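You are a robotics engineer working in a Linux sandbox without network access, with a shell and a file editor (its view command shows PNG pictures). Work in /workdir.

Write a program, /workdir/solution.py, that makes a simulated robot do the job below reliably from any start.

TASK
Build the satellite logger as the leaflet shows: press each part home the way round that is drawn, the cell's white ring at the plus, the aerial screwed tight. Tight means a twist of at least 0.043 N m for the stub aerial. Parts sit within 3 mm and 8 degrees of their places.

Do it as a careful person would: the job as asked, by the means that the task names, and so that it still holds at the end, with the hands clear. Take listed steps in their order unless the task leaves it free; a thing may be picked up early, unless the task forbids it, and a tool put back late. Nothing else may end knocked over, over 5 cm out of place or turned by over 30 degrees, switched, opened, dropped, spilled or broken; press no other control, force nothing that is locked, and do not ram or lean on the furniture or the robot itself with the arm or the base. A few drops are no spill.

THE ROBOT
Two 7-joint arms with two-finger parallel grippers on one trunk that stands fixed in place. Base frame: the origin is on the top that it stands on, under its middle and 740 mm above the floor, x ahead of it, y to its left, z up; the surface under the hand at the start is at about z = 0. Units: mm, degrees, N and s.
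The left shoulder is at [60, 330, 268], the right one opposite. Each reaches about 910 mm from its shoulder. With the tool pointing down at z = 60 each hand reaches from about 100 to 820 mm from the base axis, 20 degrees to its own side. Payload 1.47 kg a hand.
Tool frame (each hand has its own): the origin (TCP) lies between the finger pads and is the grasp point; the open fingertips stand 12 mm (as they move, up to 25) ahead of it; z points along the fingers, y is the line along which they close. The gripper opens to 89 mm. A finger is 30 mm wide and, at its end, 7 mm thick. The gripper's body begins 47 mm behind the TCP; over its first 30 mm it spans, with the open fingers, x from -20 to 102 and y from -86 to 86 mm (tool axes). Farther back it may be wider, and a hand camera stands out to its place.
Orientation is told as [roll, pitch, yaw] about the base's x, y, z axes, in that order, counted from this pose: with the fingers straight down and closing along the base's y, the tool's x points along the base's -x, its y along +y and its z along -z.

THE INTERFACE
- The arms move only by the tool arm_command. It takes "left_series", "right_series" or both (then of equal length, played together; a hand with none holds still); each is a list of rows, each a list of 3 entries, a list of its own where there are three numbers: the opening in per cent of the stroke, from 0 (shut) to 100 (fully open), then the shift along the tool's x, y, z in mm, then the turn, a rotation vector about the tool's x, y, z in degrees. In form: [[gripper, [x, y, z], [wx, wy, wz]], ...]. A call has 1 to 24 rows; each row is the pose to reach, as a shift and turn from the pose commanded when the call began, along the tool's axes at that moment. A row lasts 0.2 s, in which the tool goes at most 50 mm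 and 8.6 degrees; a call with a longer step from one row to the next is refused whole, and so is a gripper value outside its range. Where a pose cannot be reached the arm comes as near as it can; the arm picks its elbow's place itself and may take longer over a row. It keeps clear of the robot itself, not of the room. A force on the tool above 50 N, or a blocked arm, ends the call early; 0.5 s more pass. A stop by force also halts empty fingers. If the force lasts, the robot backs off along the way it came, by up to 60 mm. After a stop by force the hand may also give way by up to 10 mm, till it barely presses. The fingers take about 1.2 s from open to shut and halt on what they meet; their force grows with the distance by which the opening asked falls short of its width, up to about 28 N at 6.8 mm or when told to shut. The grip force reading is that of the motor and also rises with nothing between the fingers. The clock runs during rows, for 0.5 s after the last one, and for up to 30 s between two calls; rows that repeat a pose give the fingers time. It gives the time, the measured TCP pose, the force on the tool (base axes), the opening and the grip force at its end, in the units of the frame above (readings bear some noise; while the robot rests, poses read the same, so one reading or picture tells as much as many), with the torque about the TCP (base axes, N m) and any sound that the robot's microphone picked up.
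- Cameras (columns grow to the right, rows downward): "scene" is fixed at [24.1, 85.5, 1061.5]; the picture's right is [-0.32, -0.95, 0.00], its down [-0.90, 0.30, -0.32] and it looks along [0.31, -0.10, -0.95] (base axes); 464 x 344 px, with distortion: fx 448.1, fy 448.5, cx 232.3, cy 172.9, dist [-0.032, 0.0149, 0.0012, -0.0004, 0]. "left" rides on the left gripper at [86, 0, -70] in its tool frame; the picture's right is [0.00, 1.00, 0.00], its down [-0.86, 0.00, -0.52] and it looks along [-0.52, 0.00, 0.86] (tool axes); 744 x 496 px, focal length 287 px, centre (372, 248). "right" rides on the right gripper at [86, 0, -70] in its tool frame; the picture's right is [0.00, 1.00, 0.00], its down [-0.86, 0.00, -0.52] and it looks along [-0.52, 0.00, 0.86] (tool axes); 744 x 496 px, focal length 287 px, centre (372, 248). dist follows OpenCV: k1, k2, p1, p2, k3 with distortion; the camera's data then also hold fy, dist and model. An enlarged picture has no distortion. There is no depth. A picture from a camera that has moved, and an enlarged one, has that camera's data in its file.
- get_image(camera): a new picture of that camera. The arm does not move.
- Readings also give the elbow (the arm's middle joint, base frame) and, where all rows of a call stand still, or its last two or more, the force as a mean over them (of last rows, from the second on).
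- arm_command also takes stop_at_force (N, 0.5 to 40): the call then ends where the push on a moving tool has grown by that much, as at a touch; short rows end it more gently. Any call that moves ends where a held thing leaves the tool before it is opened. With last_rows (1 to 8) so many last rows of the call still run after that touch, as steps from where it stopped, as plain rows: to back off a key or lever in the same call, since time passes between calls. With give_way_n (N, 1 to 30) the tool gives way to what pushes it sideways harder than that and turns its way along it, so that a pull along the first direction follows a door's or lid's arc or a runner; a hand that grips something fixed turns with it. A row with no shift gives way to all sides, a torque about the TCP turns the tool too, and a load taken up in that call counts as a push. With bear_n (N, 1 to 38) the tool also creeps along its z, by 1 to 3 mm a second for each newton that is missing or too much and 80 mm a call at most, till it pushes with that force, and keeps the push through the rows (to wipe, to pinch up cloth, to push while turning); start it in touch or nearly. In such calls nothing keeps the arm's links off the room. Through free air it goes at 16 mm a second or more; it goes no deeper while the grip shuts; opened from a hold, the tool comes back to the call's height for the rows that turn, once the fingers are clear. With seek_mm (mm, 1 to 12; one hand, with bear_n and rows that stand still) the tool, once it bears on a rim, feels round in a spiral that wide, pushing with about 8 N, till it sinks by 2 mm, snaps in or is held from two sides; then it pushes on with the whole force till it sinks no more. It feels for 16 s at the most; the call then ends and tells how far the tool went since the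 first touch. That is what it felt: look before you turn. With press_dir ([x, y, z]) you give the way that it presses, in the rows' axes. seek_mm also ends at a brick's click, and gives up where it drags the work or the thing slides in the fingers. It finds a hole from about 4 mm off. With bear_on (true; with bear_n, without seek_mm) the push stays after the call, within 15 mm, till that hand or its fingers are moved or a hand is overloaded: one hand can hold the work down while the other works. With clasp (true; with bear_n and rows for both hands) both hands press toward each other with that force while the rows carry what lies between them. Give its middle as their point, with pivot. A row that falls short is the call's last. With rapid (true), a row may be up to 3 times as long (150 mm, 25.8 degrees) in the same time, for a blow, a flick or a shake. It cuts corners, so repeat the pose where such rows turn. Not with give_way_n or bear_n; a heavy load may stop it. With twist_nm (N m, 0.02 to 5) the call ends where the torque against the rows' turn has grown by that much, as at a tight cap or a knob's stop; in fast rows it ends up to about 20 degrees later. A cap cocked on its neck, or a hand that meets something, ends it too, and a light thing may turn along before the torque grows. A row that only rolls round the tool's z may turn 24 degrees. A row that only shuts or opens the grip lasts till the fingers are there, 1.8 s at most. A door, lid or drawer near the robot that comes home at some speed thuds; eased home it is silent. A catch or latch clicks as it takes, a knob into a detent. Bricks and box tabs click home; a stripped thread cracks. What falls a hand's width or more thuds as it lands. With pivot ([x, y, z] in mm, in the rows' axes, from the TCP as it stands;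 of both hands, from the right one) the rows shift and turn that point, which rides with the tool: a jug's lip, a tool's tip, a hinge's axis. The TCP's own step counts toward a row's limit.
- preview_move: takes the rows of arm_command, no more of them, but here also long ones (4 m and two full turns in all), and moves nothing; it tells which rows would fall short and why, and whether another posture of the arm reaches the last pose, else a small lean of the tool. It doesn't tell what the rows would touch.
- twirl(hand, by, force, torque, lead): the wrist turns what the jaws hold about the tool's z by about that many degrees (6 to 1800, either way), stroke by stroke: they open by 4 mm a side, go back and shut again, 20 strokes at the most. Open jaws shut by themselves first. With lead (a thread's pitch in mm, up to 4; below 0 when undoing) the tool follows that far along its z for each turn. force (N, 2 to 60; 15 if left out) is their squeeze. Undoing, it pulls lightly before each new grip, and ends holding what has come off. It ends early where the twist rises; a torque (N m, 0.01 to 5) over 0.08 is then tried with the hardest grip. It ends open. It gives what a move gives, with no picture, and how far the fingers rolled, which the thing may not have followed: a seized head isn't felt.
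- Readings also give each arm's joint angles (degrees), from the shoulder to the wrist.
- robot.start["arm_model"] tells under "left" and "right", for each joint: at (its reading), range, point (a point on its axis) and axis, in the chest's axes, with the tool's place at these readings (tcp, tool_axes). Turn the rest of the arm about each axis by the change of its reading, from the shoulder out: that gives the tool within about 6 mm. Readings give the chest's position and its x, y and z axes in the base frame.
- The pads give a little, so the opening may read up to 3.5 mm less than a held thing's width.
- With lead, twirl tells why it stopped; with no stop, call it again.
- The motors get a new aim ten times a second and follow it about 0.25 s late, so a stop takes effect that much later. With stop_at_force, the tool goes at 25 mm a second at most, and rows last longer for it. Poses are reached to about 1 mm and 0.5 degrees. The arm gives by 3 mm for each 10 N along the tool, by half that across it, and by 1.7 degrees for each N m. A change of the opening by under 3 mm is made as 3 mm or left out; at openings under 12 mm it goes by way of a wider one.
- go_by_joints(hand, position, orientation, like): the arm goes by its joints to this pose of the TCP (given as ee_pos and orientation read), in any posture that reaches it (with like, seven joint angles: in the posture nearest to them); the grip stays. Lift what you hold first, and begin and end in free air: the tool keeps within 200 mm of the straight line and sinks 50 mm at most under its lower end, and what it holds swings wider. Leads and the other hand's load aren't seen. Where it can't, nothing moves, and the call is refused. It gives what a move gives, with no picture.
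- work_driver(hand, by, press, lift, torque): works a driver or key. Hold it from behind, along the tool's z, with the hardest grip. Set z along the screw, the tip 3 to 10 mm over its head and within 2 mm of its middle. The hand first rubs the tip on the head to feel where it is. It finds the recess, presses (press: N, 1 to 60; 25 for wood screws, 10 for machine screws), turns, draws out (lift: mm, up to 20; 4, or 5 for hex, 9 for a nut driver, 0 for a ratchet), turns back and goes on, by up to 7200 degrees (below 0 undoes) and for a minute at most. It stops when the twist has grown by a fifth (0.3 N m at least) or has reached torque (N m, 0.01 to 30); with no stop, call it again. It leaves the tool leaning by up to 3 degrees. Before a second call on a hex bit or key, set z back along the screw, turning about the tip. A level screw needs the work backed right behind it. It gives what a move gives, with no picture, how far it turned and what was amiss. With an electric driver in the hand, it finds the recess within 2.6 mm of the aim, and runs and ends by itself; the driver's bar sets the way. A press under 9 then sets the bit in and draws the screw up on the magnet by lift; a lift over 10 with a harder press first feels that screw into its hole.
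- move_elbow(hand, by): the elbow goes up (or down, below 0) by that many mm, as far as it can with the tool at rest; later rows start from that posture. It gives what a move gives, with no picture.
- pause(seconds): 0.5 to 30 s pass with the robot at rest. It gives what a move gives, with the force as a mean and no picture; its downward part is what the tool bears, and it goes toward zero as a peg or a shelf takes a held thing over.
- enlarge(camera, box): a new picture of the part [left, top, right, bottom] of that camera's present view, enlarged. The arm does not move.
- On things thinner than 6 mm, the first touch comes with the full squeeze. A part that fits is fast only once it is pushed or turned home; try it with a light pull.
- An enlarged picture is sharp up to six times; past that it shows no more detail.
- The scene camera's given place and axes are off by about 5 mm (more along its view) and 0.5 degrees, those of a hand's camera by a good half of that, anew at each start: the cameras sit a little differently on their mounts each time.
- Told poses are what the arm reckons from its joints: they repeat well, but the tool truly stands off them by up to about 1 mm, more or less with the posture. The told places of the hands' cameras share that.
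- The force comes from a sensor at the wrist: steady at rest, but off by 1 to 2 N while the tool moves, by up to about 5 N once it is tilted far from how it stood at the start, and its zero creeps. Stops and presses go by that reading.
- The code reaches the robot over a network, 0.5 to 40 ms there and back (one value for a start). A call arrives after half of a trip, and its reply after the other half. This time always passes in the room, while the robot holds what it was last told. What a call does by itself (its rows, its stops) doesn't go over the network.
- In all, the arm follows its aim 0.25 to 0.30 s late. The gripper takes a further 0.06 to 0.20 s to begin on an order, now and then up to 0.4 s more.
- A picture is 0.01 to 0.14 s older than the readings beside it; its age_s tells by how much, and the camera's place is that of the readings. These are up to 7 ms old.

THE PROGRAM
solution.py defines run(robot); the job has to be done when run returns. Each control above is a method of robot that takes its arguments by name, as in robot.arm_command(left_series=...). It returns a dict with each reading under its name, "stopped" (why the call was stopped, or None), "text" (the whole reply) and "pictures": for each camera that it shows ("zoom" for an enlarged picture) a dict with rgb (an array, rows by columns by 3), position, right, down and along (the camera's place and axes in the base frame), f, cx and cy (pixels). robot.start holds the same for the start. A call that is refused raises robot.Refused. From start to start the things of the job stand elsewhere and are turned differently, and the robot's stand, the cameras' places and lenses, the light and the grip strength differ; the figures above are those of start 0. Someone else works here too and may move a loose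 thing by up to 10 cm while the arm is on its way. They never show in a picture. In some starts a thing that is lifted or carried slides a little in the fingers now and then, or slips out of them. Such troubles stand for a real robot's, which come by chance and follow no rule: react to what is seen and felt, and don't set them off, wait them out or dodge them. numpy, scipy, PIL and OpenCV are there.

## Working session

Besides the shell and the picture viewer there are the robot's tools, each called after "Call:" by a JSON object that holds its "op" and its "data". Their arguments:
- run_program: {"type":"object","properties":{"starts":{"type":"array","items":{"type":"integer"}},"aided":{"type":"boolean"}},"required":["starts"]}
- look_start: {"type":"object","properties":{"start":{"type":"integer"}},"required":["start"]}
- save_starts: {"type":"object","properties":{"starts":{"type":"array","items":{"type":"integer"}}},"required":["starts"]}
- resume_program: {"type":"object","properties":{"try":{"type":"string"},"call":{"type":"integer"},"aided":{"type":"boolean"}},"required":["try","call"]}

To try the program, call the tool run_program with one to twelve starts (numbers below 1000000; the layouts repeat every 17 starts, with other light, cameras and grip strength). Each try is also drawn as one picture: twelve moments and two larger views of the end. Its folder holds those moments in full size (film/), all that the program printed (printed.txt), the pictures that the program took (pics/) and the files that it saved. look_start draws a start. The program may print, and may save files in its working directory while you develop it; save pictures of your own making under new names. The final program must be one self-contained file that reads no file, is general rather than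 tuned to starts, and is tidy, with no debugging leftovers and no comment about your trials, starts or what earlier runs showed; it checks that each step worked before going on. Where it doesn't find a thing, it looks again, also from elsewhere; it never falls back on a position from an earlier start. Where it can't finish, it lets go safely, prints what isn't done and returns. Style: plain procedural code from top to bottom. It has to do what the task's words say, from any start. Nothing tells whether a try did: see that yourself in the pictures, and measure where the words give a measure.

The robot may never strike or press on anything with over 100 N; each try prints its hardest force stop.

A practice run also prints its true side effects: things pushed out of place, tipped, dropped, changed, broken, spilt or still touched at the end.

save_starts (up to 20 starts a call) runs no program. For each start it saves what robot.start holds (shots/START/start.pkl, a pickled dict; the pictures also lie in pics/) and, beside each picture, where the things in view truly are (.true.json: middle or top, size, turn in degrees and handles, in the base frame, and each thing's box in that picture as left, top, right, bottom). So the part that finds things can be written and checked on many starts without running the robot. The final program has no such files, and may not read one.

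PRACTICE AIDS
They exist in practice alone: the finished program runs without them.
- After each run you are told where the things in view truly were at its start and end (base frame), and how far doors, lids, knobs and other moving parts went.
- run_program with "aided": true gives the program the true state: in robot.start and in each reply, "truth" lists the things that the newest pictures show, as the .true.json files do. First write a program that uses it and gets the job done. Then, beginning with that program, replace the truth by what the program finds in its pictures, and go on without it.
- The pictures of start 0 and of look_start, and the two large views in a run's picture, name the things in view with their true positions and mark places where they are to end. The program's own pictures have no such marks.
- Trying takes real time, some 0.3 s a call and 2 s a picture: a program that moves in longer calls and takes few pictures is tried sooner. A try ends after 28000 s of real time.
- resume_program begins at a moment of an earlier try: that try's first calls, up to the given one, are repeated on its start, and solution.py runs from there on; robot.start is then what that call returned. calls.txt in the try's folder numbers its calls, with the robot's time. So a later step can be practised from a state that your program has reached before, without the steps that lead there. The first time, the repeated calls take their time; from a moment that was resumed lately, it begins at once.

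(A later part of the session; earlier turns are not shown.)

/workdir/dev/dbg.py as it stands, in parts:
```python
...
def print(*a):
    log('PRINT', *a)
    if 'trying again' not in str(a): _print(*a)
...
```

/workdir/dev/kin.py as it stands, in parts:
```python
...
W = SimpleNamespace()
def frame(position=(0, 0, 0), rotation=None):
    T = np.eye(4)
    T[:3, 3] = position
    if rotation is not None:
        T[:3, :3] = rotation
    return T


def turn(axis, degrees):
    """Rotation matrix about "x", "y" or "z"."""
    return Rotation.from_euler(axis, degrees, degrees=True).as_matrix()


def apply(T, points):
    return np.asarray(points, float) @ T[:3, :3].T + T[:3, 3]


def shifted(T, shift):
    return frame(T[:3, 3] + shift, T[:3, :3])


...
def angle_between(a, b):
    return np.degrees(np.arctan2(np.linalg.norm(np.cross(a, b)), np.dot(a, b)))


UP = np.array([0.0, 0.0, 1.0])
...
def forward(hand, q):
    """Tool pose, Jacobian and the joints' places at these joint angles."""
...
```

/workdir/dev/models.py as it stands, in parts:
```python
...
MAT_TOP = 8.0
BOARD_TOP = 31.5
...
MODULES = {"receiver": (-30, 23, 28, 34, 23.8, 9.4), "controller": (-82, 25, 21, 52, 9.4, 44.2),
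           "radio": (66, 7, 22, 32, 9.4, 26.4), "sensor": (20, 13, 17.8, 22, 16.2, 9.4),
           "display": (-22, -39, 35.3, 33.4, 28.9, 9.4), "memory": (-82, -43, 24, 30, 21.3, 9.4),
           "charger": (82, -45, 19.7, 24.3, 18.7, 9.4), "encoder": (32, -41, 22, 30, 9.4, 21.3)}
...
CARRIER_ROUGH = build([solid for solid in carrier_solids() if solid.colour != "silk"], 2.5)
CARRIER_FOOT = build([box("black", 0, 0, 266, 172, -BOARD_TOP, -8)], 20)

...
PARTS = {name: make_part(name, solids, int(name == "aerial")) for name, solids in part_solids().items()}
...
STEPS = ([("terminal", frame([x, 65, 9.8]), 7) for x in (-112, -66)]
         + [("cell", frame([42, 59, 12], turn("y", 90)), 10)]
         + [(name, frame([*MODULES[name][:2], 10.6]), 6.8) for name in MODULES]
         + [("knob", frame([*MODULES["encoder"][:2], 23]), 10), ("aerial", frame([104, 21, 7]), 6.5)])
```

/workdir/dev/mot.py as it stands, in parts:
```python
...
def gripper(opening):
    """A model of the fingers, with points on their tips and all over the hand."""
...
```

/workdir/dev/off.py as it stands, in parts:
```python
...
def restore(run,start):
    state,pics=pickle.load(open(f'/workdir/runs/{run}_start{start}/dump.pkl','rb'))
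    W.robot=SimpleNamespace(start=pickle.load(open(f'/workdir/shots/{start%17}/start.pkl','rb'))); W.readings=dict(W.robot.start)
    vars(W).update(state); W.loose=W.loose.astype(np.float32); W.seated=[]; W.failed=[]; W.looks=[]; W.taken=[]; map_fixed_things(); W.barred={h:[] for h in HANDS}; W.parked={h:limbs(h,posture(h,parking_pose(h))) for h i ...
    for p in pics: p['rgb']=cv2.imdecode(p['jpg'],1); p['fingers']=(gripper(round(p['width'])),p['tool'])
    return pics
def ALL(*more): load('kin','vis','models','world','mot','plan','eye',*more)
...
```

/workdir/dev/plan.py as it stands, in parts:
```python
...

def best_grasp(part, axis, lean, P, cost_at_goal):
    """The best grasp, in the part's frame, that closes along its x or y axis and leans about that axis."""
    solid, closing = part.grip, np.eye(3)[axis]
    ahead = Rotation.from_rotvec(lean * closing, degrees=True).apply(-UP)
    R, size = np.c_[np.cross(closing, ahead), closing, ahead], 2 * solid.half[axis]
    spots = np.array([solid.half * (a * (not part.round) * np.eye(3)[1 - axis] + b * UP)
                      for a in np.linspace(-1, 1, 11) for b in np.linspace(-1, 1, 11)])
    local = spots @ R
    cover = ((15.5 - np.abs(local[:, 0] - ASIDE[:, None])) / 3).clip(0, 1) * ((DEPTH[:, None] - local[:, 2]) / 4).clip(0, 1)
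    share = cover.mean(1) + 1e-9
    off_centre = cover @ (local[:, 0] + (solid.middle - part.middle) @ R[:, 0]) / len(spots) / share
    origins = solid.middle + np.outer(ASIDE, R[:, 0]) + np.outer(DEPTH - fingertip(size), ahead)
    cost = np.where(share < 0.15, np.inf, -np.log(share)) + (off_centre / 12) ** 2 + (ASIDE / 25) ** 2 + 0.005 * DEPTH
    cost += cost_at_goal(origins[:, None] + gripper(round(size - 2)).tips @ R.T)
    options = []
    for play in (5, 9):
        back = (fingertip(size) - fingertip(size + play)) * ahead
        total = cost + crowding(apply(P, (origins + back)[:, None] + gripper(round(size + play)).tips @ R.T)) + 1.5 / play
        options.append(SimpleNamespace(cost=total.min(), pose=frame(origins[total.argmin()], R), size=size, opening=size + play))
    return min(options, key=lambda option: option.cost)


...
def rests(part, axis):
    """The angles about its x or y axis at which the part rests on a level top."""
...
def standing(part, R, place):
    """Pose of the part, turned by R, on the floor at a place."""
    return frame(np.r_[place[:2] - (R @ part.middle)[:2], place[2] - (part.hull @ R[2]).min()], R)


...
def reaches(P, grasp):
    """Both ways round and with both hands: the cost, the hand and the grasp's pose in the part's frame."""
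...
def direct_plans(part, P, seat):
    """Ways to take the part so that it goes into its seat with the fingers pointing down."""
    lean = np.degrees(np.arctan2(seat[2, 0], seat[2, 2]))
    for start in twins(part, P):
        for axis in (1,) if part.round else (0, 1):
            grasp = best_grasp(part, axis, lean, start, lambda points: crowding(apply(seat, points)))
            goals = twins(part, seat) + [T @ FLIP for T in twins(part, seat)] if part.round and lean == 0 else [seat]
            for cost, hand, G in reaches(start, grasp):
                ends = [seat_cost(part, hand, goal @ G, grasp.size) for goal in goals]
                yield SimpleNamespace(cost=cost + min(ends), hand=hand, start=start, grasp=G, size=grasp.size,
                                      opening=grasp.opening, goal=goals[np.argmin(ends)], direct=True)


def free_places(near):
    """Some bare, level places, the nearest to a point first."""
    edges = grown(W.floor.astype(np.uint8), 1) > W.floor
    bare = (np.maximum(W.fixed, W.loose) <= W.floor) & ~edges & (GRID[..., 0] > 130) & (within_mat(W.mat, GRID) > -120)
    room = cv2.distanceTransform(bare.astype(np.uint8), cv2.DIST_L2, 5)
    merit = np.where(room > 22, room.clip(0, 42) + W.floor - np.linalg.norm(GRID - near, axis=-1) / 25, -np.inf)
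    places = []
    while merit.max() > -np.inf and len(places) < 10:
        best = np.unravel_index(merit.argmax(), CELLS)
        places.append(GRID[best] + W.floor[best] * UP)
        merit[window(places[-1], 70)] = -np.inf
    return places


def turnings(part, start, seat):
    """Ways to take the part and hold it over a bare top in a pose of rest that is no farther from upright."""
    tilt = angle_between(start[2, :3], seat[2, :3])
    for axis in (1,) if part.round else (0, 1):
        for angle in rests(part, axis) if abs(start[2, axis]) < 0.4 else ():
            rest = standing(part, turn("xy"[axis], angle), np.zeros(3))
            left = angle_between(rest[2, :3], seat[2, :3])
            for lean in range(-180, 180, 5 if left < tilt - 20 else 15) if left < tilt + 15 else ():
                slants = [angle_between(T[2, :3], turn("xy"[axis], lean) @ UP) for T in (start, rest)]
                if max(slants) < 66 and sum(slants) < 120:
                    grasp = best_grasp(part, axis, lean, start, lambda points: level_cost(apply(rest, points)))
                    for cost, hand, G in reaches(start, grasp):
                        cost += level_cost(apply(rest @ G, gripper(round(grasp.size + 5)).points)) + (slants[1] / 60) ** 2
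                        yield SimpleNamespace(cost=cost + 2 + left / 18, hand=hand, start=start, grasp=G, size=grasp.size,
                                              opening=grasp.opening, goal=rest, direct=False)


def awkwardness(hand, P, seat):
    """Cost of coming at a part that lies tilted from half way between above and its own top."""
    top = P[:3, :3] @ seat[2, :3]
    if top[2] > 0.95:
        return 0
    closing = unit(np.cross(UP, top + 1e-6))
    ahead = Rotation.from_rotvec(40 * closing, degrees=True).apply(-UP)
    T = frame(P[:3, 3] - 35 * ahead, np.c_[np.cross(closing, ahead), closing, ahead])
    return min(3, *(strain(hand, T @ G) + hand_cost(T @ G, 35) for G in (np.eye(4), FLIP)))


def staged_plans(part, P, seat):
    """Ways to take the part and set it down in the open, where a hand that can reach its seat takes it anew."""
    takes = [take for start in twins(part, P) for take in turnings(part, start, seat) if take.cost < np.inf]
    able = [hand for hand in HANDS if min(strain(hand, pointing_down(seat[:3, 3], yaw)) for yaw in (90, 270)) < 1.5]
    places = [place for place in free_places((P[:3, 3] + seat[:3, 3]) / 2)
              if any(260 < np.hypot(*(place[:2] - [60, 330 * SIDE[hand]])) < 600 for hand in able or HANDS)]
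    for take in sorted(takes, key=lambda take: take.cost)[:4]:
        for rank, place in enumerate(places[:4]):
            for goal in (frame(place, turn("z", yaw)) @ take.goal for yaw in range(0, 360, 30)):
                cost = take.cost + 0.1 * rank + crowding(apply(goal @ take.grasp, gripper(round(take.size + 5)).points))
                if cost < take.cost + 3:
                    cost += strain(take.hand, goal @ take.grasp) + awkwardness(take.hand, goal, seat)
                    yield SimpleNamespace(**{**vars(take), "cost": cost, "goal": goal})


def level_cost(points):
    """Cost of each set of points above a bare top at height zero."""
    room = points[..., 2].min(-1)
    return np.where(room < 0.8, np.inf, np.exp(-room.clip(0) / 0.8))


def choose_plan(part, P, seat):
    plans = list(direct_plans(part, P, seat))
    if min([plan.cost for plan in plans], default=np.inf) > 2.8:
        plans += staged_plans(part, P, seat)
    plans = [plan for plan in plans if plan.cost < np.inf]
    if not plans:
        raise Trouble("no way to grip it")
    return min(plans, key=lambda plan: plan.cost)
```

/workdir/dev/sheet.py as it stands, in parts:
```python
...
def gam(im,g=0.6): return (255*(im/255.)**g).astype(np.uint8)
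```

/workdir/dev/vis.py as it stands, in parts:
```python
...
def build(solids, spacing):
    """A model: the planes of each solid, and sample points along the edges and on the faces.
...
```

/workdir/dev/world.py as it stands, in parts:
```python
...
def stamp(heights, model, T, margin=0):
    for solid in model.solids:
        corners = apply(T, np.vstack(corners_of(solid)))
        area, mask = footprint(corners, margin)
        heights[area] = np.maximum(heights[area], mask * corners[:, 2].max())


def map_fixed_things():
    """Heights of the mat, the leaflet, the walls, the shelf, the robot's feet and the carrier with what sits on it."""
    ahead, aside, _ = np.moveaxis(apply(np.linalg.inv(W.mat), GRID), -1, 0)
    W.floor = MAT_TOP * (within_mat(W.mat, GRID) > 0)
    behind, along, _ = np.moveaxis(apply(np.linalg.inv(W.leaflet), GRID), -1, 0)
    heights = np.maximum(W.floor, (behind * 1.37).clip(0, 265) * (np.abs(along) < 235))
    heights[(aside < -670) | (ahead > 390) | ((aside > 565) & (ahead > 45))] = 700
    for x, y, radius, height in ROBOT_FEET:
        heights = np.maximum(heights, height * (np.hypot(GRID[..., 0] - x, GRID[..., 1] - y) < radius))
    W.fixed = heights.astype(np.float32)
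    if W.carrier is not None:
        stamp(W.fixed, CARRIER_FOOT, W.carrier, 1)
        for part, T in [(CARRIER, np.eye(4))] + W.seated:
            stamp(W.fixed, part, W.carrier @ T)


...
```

```bash
cd /workdir && awk -F'[][ ]' '$2>=50 && $2<=330' runs/031_start18/log.txt | grep -v "  press" | sed -E 's/ +/ /g' | cut -c1-200
```

```text
[50 90] inspect terminal [474.79 -67.94 15.13] [474.61 -67.14 14.28] share 0.86 0.95 tilt 90.0
[50 90] plan terminal right staged 6.56 to tilt 0.0 [437. 38.99 15.5 ]
[55 105] pre [-0.2 -0. -0.3 0.2 0. 0.2] 0.89
[61 110] at [ 0.2 -0.1 0.1 -0.1 -0.2 0.1] p [457.9 -76.4 37.2] f [0.2 0.1 0.1] tq [-0.03, 0.05, 0.0] w 25.5
[62 111] shut p [457.1 -76.6 37.2] f [0.2 0. 0.7] tq [-0.02, 0.03, -0.02] w 17.1 16.9
[64 113] REFUSED go_by_joints it found no way there; nothing moved {'position': array([449., 19., 170.]), 'like': array([ 29., 14., 0., 113., 41., 60., 65.])} [ 35.2 1.8 0.8 163. 7.4 -39.9 -2.7]
[64 113] REFUSED go_by_joints it found no way there; nothing moved {'position': array([500., -66., 111.]), 'like': array([ 32., 8., 0., 138., 24., 10., 31.])} [ 35.2 1.8 0.8 163. 7.4 -39.9 -2.7]
[69 123] held [ 0.3 1.2 3. 1.2 -0.5 -0.2] mid [0.03 0.59 2.98] 0.7 plain 0.51
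[78 131] down [ 0.3 -0.2 -0.4 -0. 0.1 0. ] p [450. 18.3 41.8] f [-0.2 -0.3 2. ] tq [0.0, 0.06, 0.06] w 16.8
[88 140] inspect terminal [436.68 39. 19.07] [437.89 37.48 19.54] share 0.93 0.84 tilt 0.42
[88 140] plan terminal left direct 0.87 to tilt 0.17 [373.74 143.81 41.48]
[94 156] pre [ 0.5 1.4 0. -0. 0.1 0.1] 0.87
[100 161] at [-0. 0.8 0.9 0.1 -0.3 -0. ] p [437.8 36.9 41.5] f [ 0. -0.2 0. ] tq [0.04, -0.01, 0.0] w 21.6
[101 162] shut p [437.8 36.9 41.4] f [ 0. -0.2 0. ] tq [0.03, 0.0, 0.0] w 13.2 12.8
[104 165] ! go_by_joints stopped (left hand): the held thing left the tool; the commanded pose is now the measured one 
[104 165] PRINT terminal: stopped on the way; trying again
[104 165] trouble p [427.1 63.6 132.6] f [ 0.6 0.8 -0.6] tq [-0.09, 0.07, -0.01] w 0.0
[113 175] inspect terminal [427.1 63.6 132.6] [446.82 54.95 17.68] share 0.28 0.63 tilt 91.77
[135 206] survey [336.83 32.78 -0. ] [308.57 31.92 31.5 ] [522.09 132.3 0.01]
[142 229] inspect terminal [447.44 57.32 17.28] [447.11 57.74 16.22] share 0.79 0.86 tilt 90.32
[142 229] plan terminal left staged 6.36 to tilt 0.0 [436.99 104. 15.5 ]
[148 246] pre [ 0.2 0.6 -0.3 -0.2 0.7 -0.1] 0.9
[150 248] at [ 0.1 0.3 -0. -0.2 -0.1 -0.1] p [453.6 70.9 39.7] f [ 0.1 -0.1 0.3] tq [0.03, 0.02, -0.02] w 21.9
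[151 250] shut p [453.2 71. 39.6] f [0. 0.1 0. ] tq [-0.01, 0.0, 0.0] w 12.9 12.8
[157 261] held [ 0.4 0.1 -0. -0.3 0.2 -0.1] mid [ 0.51 0.19 -0.01] 0.73 plain 0.72
[166 270] down [ 0.1 0.7 0.1 -0. 0.2 -0. ] p [436.3 127.4 34.1] f [-0.8 0.6 3.1] tq [0.04, 0.02, -0.02] w 12.9
[180 288] inspect terminal [436.29 104.13 19.57] [436.1 102.34 19.33] share 0.86 0.81 tilt 0.36
[180 288] plan terminal left direct 0.95 to tilt 0.17 [373.74 143.81 41.48]
[184 299] pre [ 0.3 0.2 -0.1 0.2 -0.2 0. ] 0.89
[190 304] at [-0.8 -0.4 -0. 0. -0.2 0. ] p [435.2 103.1 42.1] f [ 0.1 -0.1 0.4] tq [0.02, 0.01, 0.0] w 26.1
[191 306] shut p [435.2 103.1 42.1] f [-0.1 0. 0.5] tq [0.0, 0.01, -0.01] w 16.8 16.9
[197 315] held [ 0.2 -1. -0. 0.1 -0.3 0. ] mid [ 0.08 -1.03 0. ] 0.68 plain 0.68
[197 315] carrier [ 1.1 -0.4 0.4 0. -0. -0.1] 0.84
[206 323] ! arm_command None heard: snap
[207 324] eased [ 0.7 0.3 -0.4] [0.1 0.1 4.2]
[207 324] enter terminal (0, 0) touch -1.44 depth 5.98 True
[210 326] carrier [ 0.2 0.2 0.7 -0. -0. -0. ] 0.85
[210 326] gap [-0.1 0.1 -0. 0.5 0.2 -0.1] 0.82
[210 326] DONE terminal
[218 344] inspect terminal [ 204.06 -293.35 13.35] [ 206.12 -294.41 14.29] share 0.76 0.87 tilt 89.4
[218 344] plan terminal left staged 9.02 to tilt 0.0 [ 424. -134.99 15.5 ]
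[222 356] pre [-0.2 -0.2 2.1 0.1 -0.1 0.4] 0.81
[225 359] at [-0.6 -0.4 -0.7 -0.1 0.1 -0. ] p [ 226. -283. 36.4] f [-0.2 -0.2 -0.1] tq [0.03, -0.01, 0.0] w 26.1
[226 360] shut p [ 226.1 -283. 36.5] f [-0.3 -0.3 0.1] tq [0.02, -0.02, 0.0] w 17.1 16.9
[228 362] ! arm_command stopped in row 2 (left hand): the held thing left the tool; the commanded pose is now the measured one 
[228 362] PRINT terminal: stopped on the way; trying again
[228 362] trouble p [ 224.8 -282.6 130.6] f [-0.6 -0.3 -0.2] tq [0.03, -0.03, -0.01] w 0.0
[239 379] inspect terminal [ 224.8 -282.6 130.6] [ 232.19 -278.12 16.78] share 0.71 0.94 tilt 179.45
[239 379] plan terminal right staged 18.32 to tilt 180.0 [ 424.01 -135. 21. ]
[247 401] pre [ 0.5 -0.1 -0. 0.8 -0.4 -0.4] 0.85
[253 406] at [ 0.3 -0.2 -0. 0.1 0.1 0.1] p [ 235.6 -284.2 40.3] f [0.2 0. 0.4] tq [-0.01, 0.05, 0.02] w 18.0
[254 407] shut p [ 235.6 -284.3 40.3] f [0.3 0. 0. ] tq [0.01, 0.07, 0.04] w 12.9 12.8
[259 414] held [ 0.6 -0.2 0. 0.3 -0.2 0.2] mid [ 0.5 -0.38 -0. ] 0.69 plain 0.69
[268 422] down [-0.2 -0.4 0.1 0.1 0.1 0.1] p [ 428.2 -142.4 40.1] f [-0.3 -0.1 2.7] tq [-0.03, 0.07, 0.03] w 12.9
[278 431] inspect terminal [ 423.77 -135.35 16.95] [ 424.18 -135.83 16.97] share 0.82 0.92 tilt 179.18
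[278 431] plan terminal left staged 14.31 to tilt 180.0 [436.01 50. 21. ]
[283 447] pre [-1.6 0.3 0.1 -0.4 0.1 -0.2] 0.82
[286 450] at [-0.6 -0.4 -0. 0.2 -0. -0. ] p [ 425.2 -136.2 36.2] f [ 0. -0.1 0. ] tq [0.01, 0.01, 0.0] w 21.9
[287 451] shut p [ 424.8 -136.4 36. ] f [ 0.2 0. -0.1] tq [0.02, 0.04, 0.0] w 12.9 12.8
[292 460] held [-2.5 -0.2 3. 0.8 0.2 0.5] mid [-2.46 -0.43 3. ] 0.6 plain 0.48
[302 469] down [-0. -0. 2.9 -0.1 0.3 -0. ] p [434.9 48.3 36.2] f [-1. 0.7 2.6] tq [-0.01, 0.01, -0.01] w 12.9
[314 483] inspect terminal [436.01 50.02 14.09] [435.01 47.56 16.91] share 0.84 0.92 tilt 179.89
[314 483] plan terminal left staged 13.66 to tilt 180.0 [437.01 103. 21. ]
[318 496] pre [ 0. -0. -0.1 -0. 0.2 0. ] 0.75
[324 501] at [ 0.5 1. -0.1 0. 0.2 -0. ] p [433.9 47.6 36.4] f [-0.4 0.1 0. ] tq [-0.01, -0.05, 0.0] w 21.3
[325 503] shut p [434. 47.6 36.4] f [ 0. -0.1 0. ] tq [0.01, 0.0, -0.01] w 13.2 12.8
[330 509] held [-2.9 -0.4 3. 0.3 0.5 0.2] mid [-2.7 -0.53 3. ] 0.57 plain 0.43
```

```bash
cd /workdir && ls -la --time-style=full-iso runs/031_start*/{log.txt,solution.py,film.png} | awk '{print $7,$9}'; du -sh runs/031_start17 runs; df -h /workdir | tail -1; awk -F'[][ ]' '$2>=226 && $2<=320' runs/031_start20/log.txt | grep -v "  press" | sed -E 's/ +/ /g' | cut -c1-170; head -3 runs/031_start17/calls.txt | cut -c1-200
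```

```text
00:00:00.000000000 runs/031_start17/film.png
01:03:42.620612334 runs/031_start17/log.txt
00:33:36.497366849 runs/031_start17/solution.py
00:00:00.000000000 runs/031_start18/film.png
00:50:12.826566253 runs/031_start18/log.txt
00:33:36.467829441 runs/031_start18/solution.py
00:00:00.000000000 runs/031_start20/film.png
01:01:06.496606628 runs/031_start20/log.txt
00:33:36.676158398 runs/031_start20/solution.py
134M	runs/031_start17
1.7G	runs
/dev/vda        252G  3.9G   78G   5% /
[226 304] eased [-0.1 -0.4 -0.8] [-1.9 -1.9 6. ]
[229 306] carrier [-0.6 -0. 0.5 -0. -0. -0. ] 0.72
[229 306] gap [-0. 0. -0.1 0.1 0.1 0.5] 0.75
[229 306] DONE terminal
[237 317] inspect cell [ 346.25 -305.43 16.84] [ 346.93 -305.32 16.79] share 0.75 0.83 tilt 89.71
[237 317] plan cell right direct 5.93 to tilt 0.0 [259.95 -29.18 43.5 ]
[241 328] pre [ 0.4 0.2 -0.4 0.2 0. -0.1] 0.72
[243 330] ! arm_command stopped in row 3 (right hand): the force on the tool changed by as much as was asked; the commanded pose now l 
[243 330] at [ 0.1 -0.4 -5.6 -0. -0.2 -0.1] p [ 347.7 -305.3 43.1] f [-0.7 0.1 0.9] tq [-0.02, -0.01, 0.0] w 23.7
[243 330] PRINT cell: the fingers met something; trying again
[243 330] trouble p [ 347.7 -305.3 43.1] f [-0.7 0.1 0.9] tq [-0.02, -0.01, 0.0] w 23.7
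[253 340] inspect cell [ 346.93 -305.32 16.79] [ 346.71 -305.31 16.22] share 0.68 0.86 tilt 90.06
[253 340] plan cell right direct 6.69 to tilt 0.0 [259.95 -29.18 43.5 ]
[258 352] pre [-0.3 0.1 0.8 0.1 0.7 -0. ] 0.76
[260 354] ! arm_command stopped in row 3 (right hand): the force on the tool changed by as much as was asked; the commanded pose now l 
[260 354] at [-0.4 0. -5.6 -0. -0.1 -0.1] p [ 347.3 -305.9 43.3] f [-0.1 -0.2 0.9] tq [-0.01, -0.01, 0.02] w 28.1
[260 354] PRINT cell: the fingers met something; trying again
[260 354] trouble p [ 347.3 -305.9 43.3] f [-0.1 -0.2 0.9] tq [-0.01, -0.01, 0.02] w 28.1
[270 364] inspect cell [ 346.71 -305.31 16.22] [ 346.73 -305.23 17.28] share 0.76 0.88 tilt 89.78
[270 364] plan cell right staged 8.91 to tilt 0.0 [ 375. -230.8 17.2]
[275 378] pre [0. 0.1 0.1 0.1 0.1 0.1] 0.73
[281 383] at [-0.1 -0.1 0.1 -0.4 0.3 -0.1] p [ 357.3 -319.5 39.6] f [-0.3 0. -0.1] tq [-0.01, -0.05, 0.01] w 23.7
[282 384] shut p [ 358. -320.7 39.9] f [ 0.5 -0.2 0.2] tq [0.01, -0.05, -0.01] w 18.5 18.4
[287 391] held [-0.7 -0.3 0. 0.9 -0.2 1.4] mid [-0.84 -0.89 0. ] 0.72 plain 0.72
[296 399] down [-0.3 -0.1 -0.2 0.2 -0.2 -0.1] p [ 375.3 -211.5 39.9] f [0.2 0.3 1.8] tq [-0.11, 0.06, -0.06] w 17.9
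[306 409] inspect cell [ 375.12 -231.2 17.54] [ 375.47 -231.5 16.41] share 0.79 0.89 tilt 90.19
[306 409] plan cell right direct 1.17 to tilt 0.0 [259.95 -29.18 43.5 ]
[310 419] pre [ 0.2 0.1 0.1 -0. -0.1 -0.1] 0.72
[314 424] at [0. 0.8 0.1 0.1 0.1 0. ] p [ 376.2 -232. 37.2] f [-0.2 0. -0.2] tq [-0.01, -0.04, 0.01] w 27.6
[315 425] shut p [ 376.2 -231.9 37.2] f [-0.3 0.2 0. ] tq [-0.03, 0.0, 0.01] w 17.9 18.4
[320 432] held [-0.3 -0.6 -0. -0. -0.3 0.3] mid [-0.38 -0.56 -0. ] 0.76 plain 0.76
[320 432] carrier [ 0.4 0.7 1.2 0. 0.1 -0.1] 0.74
1 0.0 s get_image
2 3.0 s go_by_joints
3 6.2 s go_by_joints
```

```bash
cd /workdir && cat dev/sheet.py; cat > tmp/a1.py <<'E'
exec(open('dev/off.py').read()); ALL('find')
ims=[]
for s,calls in ((17,(857,874,944,966)),(20,(785,832,866,888))):
    pics=restore('031',s)
    for c in calls:
        p=min(pics,key=lambda p:abs(p['call']-c)); ims.append(gam(p['rgb'],0.7))
cv2.imwrite('tmp/o.png',np.vstack([np.hstack([cv2.resize(i,(420,280)) for i in ims[k:k+4]]) for k in (0,4)])[...,::-1])
print(forward('right',np.array([-16.7,-19.2,50.7,158.3,24.5,37.7,162.3]))[2][3])
E
python3 tmp/a1.py
```

```text
import cv2,numpy as np
def sheet(ims,path,cols=4,size=None,labels=None,rgb=True):
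    out=[]
    for i,im in enumerate(ims):
        im=np.ascontiguousarray(im)
        if im.ndim==2: im=np.dstack([im]*3)
        if rgb: im=np.ascontiguousarray(im[...,::-1])
        if size: im=cv2.resize(im,size,interpolation=cv2.INTER_AREA)
        if labels: cv2.putText(im,str(labels[i]),(3,14),0,0.45,(0,255,255),1)
        out.append(im)
    while len(out)%cols: out.append(np.zeros_like(out[0]))
    cv2.imwrite(path,np.vstack([np.hstack(out[i:i+cols]) for i in range(0,len(out),cols)]))
def proj(c,P):
    d=np.asarray(P,float)-c['position']; z=d@c['along']
    return np.stack([c['cx']+c['f']*(d@c['right'])/z, c['cy']+c['f']*(d@c['down'])/z],-1)
def rect(c,O,U,V,ur,vr,s,grid=10,lab=1,off=0.0):
    """picture resampled on plane O+u*U+v*V; u to the right, v down"""
    u=np.arange(ur[0],ur[1],1/s); v=np.arange(vr[0],vr[1],1/s)
    P=np.asarray(O,float)+u[None,:,None]*np.asarray(U,float)+v[:,None,None]*np.asarray(V,float)
    q=(proj(c,P)-off).astype(np.float32)
    im=cv2.remap(c['rgb'],q[...,0],q[...,1],cv2.INTER_LINEAR).copy()
    if grid:
        o=im.copy()
        for a in np.arange(np.ceil(ur[0]/grid)*grid,ur[1],grid):
            x=int(round((a-ur[0])*s)); cv2.line(o,(x,0),(x,im.shape[0]),(255,255,0) if a else (255,0,0),1)
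        for a in np.arange(np.ceil(vr[0]/grid)*grid,vr[1],grid):
            y=int(round((a-vr[0])*s)); cv2.line(o,(0,y),(im.shape[1],y),(255,255,0) if a else (255,0,0),1)
        im=cv2.addWeighted(im,0.7,o,0.3,0)
        for a in np.arange(np.ceil(ur[0]/grid/lab)*grid*lab,ur[1],grid*lab):
            cv2.putText(im,'%g'%a,(int((a-ur[0])*s)+1,im.shape[0]-3),0,0.35,(255,255,255),1)
        for a in np.arange(np.ceil(vr[0]/grid/lab)*grid*lab,vr[1],grid*lab):
            cv2.putText(im,'%g'%a,(1,int((a-vr[0])*s)-1),0,0.35,(255,255,255),1)
    return im
def gam(im,g=0.6): return (255*(im/255.)**g).astype(np.uint8)
[   9.35 -272.34  555.73]
```

View /workdir/tmp/o.png

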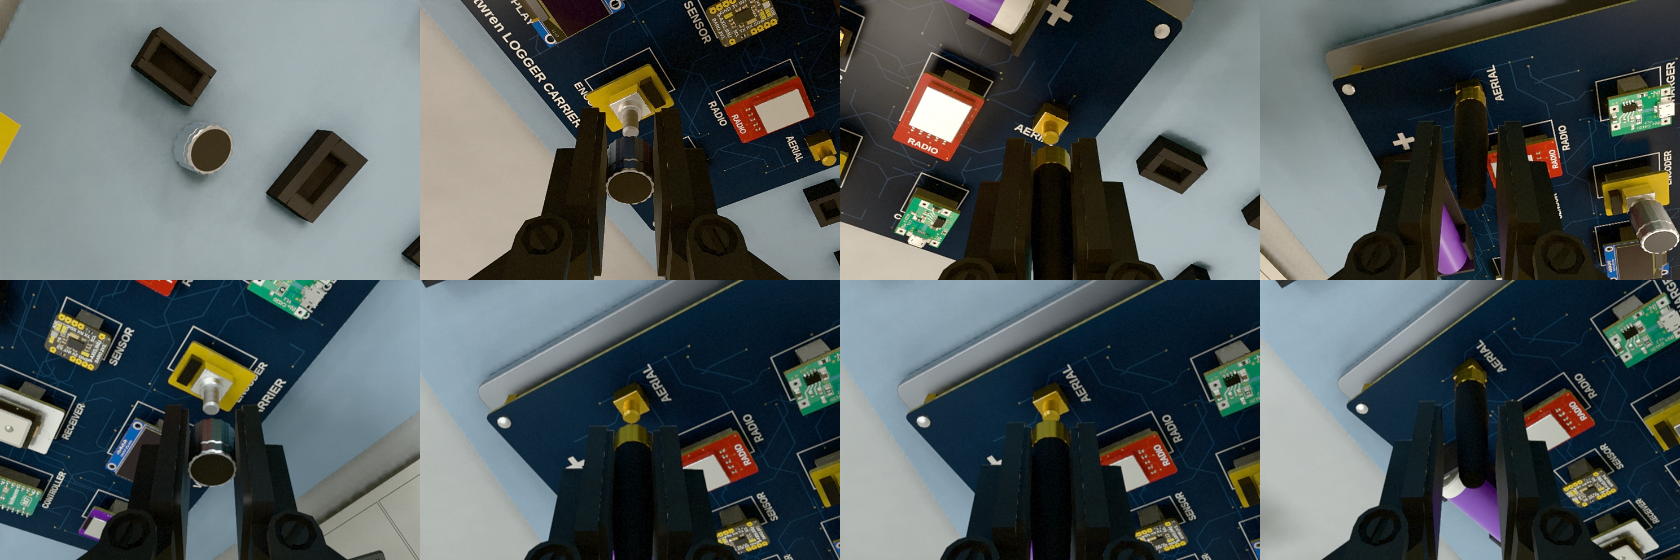

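```bash
cd /workdir && cat > tmp/a2.py <<'E'
exec(open('dev/off.py').read()); ALL('find')
pics=restore('031',18)
part=PARTS['terminal']; seat=W.carrier@STEPS[1][1]
print([np.round(rests(part,a)) for a in (0,1)])
for name,p in PARTS.items(): print(name,[np.round(rests(p,a)) for a in (0,1)])
W.loose[:]=0
P=standing(part,turn('z',30)@turn('x',180),np.array([424,-135,8.]))
for t in sorted(turnings(part,P,seat),key=lambda t:t.cost)[:8]: print(round(t.cost,2),t.hand,angle_between(t.goal[2,:3],seat[2,:3]),angle_between((P@t.grasp)[:3,2],-UP),t.size)
for lean in (120,135,150,-135):
    for a in rests(part,0):
        rest=standing(part,turn('x',a),np.zeros(3))
        g=best_grasp(part,0,lean,P,lambda pts: level_cost(apply(rest,pts)))
        print(lean,round(a),[round(angle_between(T[2, :3], turn("x", lean) @ UP)) for T in (P, rest)],g.cost,[round(c,1) for c,_,_ in reaches(P,g)],level_cost(apply(rest @ g.pose, gripper(round(g.size + 5)).points)))
E
python3 tmp/a2.py
```

```text
[array([-90.,  90.,  -0.]), array([ 90., 180., -90.,   0.])]
terminal [array([-90.,  90.,  -0.]), array([ 90., 180., -90.,   0.])]
cell [array([  -0.,  -90., -180.,   90.]), array([  0.,  90., 180., -90.])]
receiver [array([  30.,   -0.,  -30., -180.]), array([ 63., 180., -63.,   0.])]
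controller [array([ -0., 176.]), array([ 46., 180., -46.,   0.])]
radio [array([  -0.,  -59., -180.]), array([ 45., 180., -45.,   0.])]
sensor [array([  45.,   -0.,  -45., -180.]), array([ 71., 180., -71.,   0.])]
display [array([  30.,   -0.,  -30., -180.]), array([180.,   0.])]
memory [array([  34.,   -0.,  -34., -180.]), array([ 67., 180., -67.,   0.])]
charger [array([  41.,   -0.,  -41., -175.]), array([ 73., 180., -73.,   0.])]
encoder [array([  52.,   -0.,  -52., -119.,  119.]), array([  45.,  110.,  180., -110.,  -45.,    0.])]
knob [array([  -0.,  -90., -180.,   90.]), array([  0.,  90., 180., -90.])]
aerial [array([  -0.,  -90., -180.,   90.]), array([  0.,  90., 180., -90.])]
12.99 right 180.0 9.923125453217428e-15 12.8
13.06 left 180.0 9.923125453217428e-15 12.8
13.06 left 180.0 9.923125453217428e-15 12.8
13.57 right 180.0 15.000000000000014 12.8
13.64 left 180.0 15.000000000000014 12.8
13.64 left 180.0 15.000000000000014 12.8
13.68 left 180.0 15.000000000000014 12.8
13.68 left 180.0 15.000000000000014 12.8
120 -90 [60, 30] inf [] inf
120 90 [60, 150] 1.5077753282953337 [] inf
120 0 [60, 120] inf [] inf
135 -90 [45, 45] inf [] inf
135 90 [45, 135] 1.7882452491239007 [np.float64(2.9), np.float64(3.0)] inf
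135 0 [45, 135] inf [] inf
150 -90 [30, 60] inf [] inf
150 90 [30, 120] 1.7812679230543114 [np.float64(2.4), np.float64(2.4)] inf
150 0 [30, 150] inf [] inf
-135 -90 [45, 135] 1.7954086990970988 [np.float64(2.8), np.float64(2.8)] inf
-135 90 [45, 45] inf [] 2.2151718766067695e-06
-135 0 [45, 135] inf [] inf
```

```bash
cd /workdir && python3 - <<'E'
def sub(path, old, new):
    s=open(path).read(); assert s.count(old)==1,(path,old,s.count(old)); open(path,'w').write(s.replace(old,new))
# models
sub('dev/models.py','''[("knob", frame([*MODULES["encoder"][:2], 23]), 10), ("aerial", frame([104, 21, 7]), 6.5)])''','''[("knob", frame([*MODULES["encoder"][:2], 22.2]), 9.5), ("aerial", frame([104, 21, 7]), 7.5)])''')
sub('dev/models.py','''CARRIER_FOOT =''','''CARRIER_FITTINGS = build(CARRIER_ROUGH.solids[1:], 20)
CARRIER_FOOT =''')
# planner
sub('dev/plan.py','''def best_grasp(part, axis, lean, P, cost_at_goal):
    """The best grasp, in the part's frame, that closes along its x or y axis and leans about that axis."""
    solid, closing = part.grip, np.eye(3)[axis]
''','''def best_grasp(part, solid, axis, lean, P, cost_at_goal):
    """The best grasp of one of the part's solids that closes along its x or y axis and leans about that axis."""
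    closing = np.eye(3)[axis]
''')
sub('dev/plan.py','''    cost += cost_at_goal(origins[:, None] + gripper(round(size - 2)).tips @ R.T)
''','''    tips = origins[:, None] + gripper(round(size - 2)).tips @ R.T
    cost += cost_at_goal(tips) + np.where((solid is not part.grip) & (tips[..., 2].max(1) > -1), np.inf, 0)
''')
sub('dev/plan.py','grasp = best_grasp(part, axis, lean, start, lambda points: crowding','grasp = best_grasp(part, part.grip, axis, lean, start, lambda points: crowding')
s=open('dev/plan.py').read()
a=s.index('def turnings'); b=s.index('def awkwardness')
s=s[:a]+'''def level_cost(points):
    """Cost of each set of points above a bare top at height zero; what reaches below it means letting go higher up."""
    room = points[..., 2].min(-1)
    return np.where(room < -24, np.inf, np.where(room < 0.8, 1.2 - room / 10, np.exp(-room.clip(0) / 0.8)))


def turnings(part, start, seat):
    """Ways to take the part and hold it over a bare top so that it comes to rest no farther from upright.

    A module that lies on its face is taken by its plug, and let go as soon as it would tip the right way.
    """
    tilt = angle_between(start[2, :3], seat[2, :3])
    face_down = tilt > 140 and part.name in MODULES
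    solid = part.solids[1] if face_down else part.grip
    for axis in (1,) if part.round else (0, 1):
        for angle in rests(part, axis) + [62, -62] * face_down if abs(start[2, axis]) < 0.4 else ():
            rest = standing(part, turn("xy"[axis], angle), np.zeros(3))
            left = angle_between(rest[2, :3], seat[2, :3])
            idle = left > tilt - 20
            for lean in range(-180, 180, 15 if idle else 5) if left < tilt + 15 else ():
                slants = [angle_between(T[2, :3], turn("xy"[axis], lean) @ UP) for T in (start, rest)]
                if max(slants) < 66 and sum(slants) < 125:
                    grasp = best_grasp(part, solid, axis, lean, start, lambda points: level_cost(apply(rest, points)))
                    for cost, hand, G in reaches(start, grasp):
                        points = apply(rest @ G, gripper(round(grasp.size + 5)).points)
                        cost += level_cost(points) + (slants[1] / 60) ** 2 + 2 + left / 18 + 4 * idle * W.idle_moves
                        yield SimpleNamespace(cost=cost, hand=hand, start=start, grasp=G, size=grasp.size, opening=grasp.opening,
                                              goal=shifted(rest, max(0, 0.8 - points[:, 2].min()) * UP), direct=False, idle=idle)


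'''+s[b:]
a=s.index('def level_cost',s.index('def staged_plans')); b=s.index('def choose_plan')
s=s[:a]+s[b:]
s=s.replace("(np.maximum(W.fixed, W.loose) <= W.floor) & ~edges","(np.maximum(W.fixed, W.loose) <= W.floor.clip(0, MAT_TOP)) & ~edges")
open('dev/plan.py','w').write(s)
# world
sub('dev/world.py','''        stamp(W.fixed, CARRIER_FOOT, W.carrier, 1)
''','''        stamp(W.fixed, CARRIER_FOOT, W.carrier, 1)
        W.floor[W.fixed == np.float32(BOARD_TOP - 8)] = BOARD_TOP
''')
E
grep -n "W.floor" dev/{world,mot,plan,eye,find,job}.py | cut -c1-170
```

```text
dev/world.py:48:    W.floor = MAT_TOP * (within_mat(W.mat, GRID) > 0)
dev/world.py:50:    heights = np.maximum(W.floor, (behind * 1.37).clip(0, 265) * (np.abs(along) < 235))
dev/world.py:57:        W.floor[W.fixed == np.float32(BOARD_TOP - 8)] = BOARD_TOP
dev/plan.py:98:    edges = grown(W.floor.astype(np.uint8), 1) > W.floor
dev/plan.py:99:    bare = (np.maximum(W.fixed, W.loose) <= W.floor.clip(0, MAT_TOP)) & ~edges & (GRID[..., 0] > 130) & (within_mat(W.mat, GRID) > -120)
dev/plan.py:101:    merit = np.where(room > 22, room.clip(0, 42) + W.floor - np.linalg.norm(GRID - near, axis=-1) / 25, -np.inf)
dev/plan.py:105:        places.append(GRID[best] + W.floor[best] * UP)
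dev/find.py:11:        grey = np.where(W.floor[area] > 0, *(from_above(view, view.rgb[..., 1].astype(np.float32), area, z + 16) for z in (MAT_TOP, 0)))
dev/find.py:26:    return sorted(zip(GRID[area][peaks] + W.floor[area][peaks][:, None] * UP, merit[peaks]), key=lambda spot: -spot[1])
dev/find.py:94:    ground = np.r_[place[:2], W.floor[cells(place)]]
```

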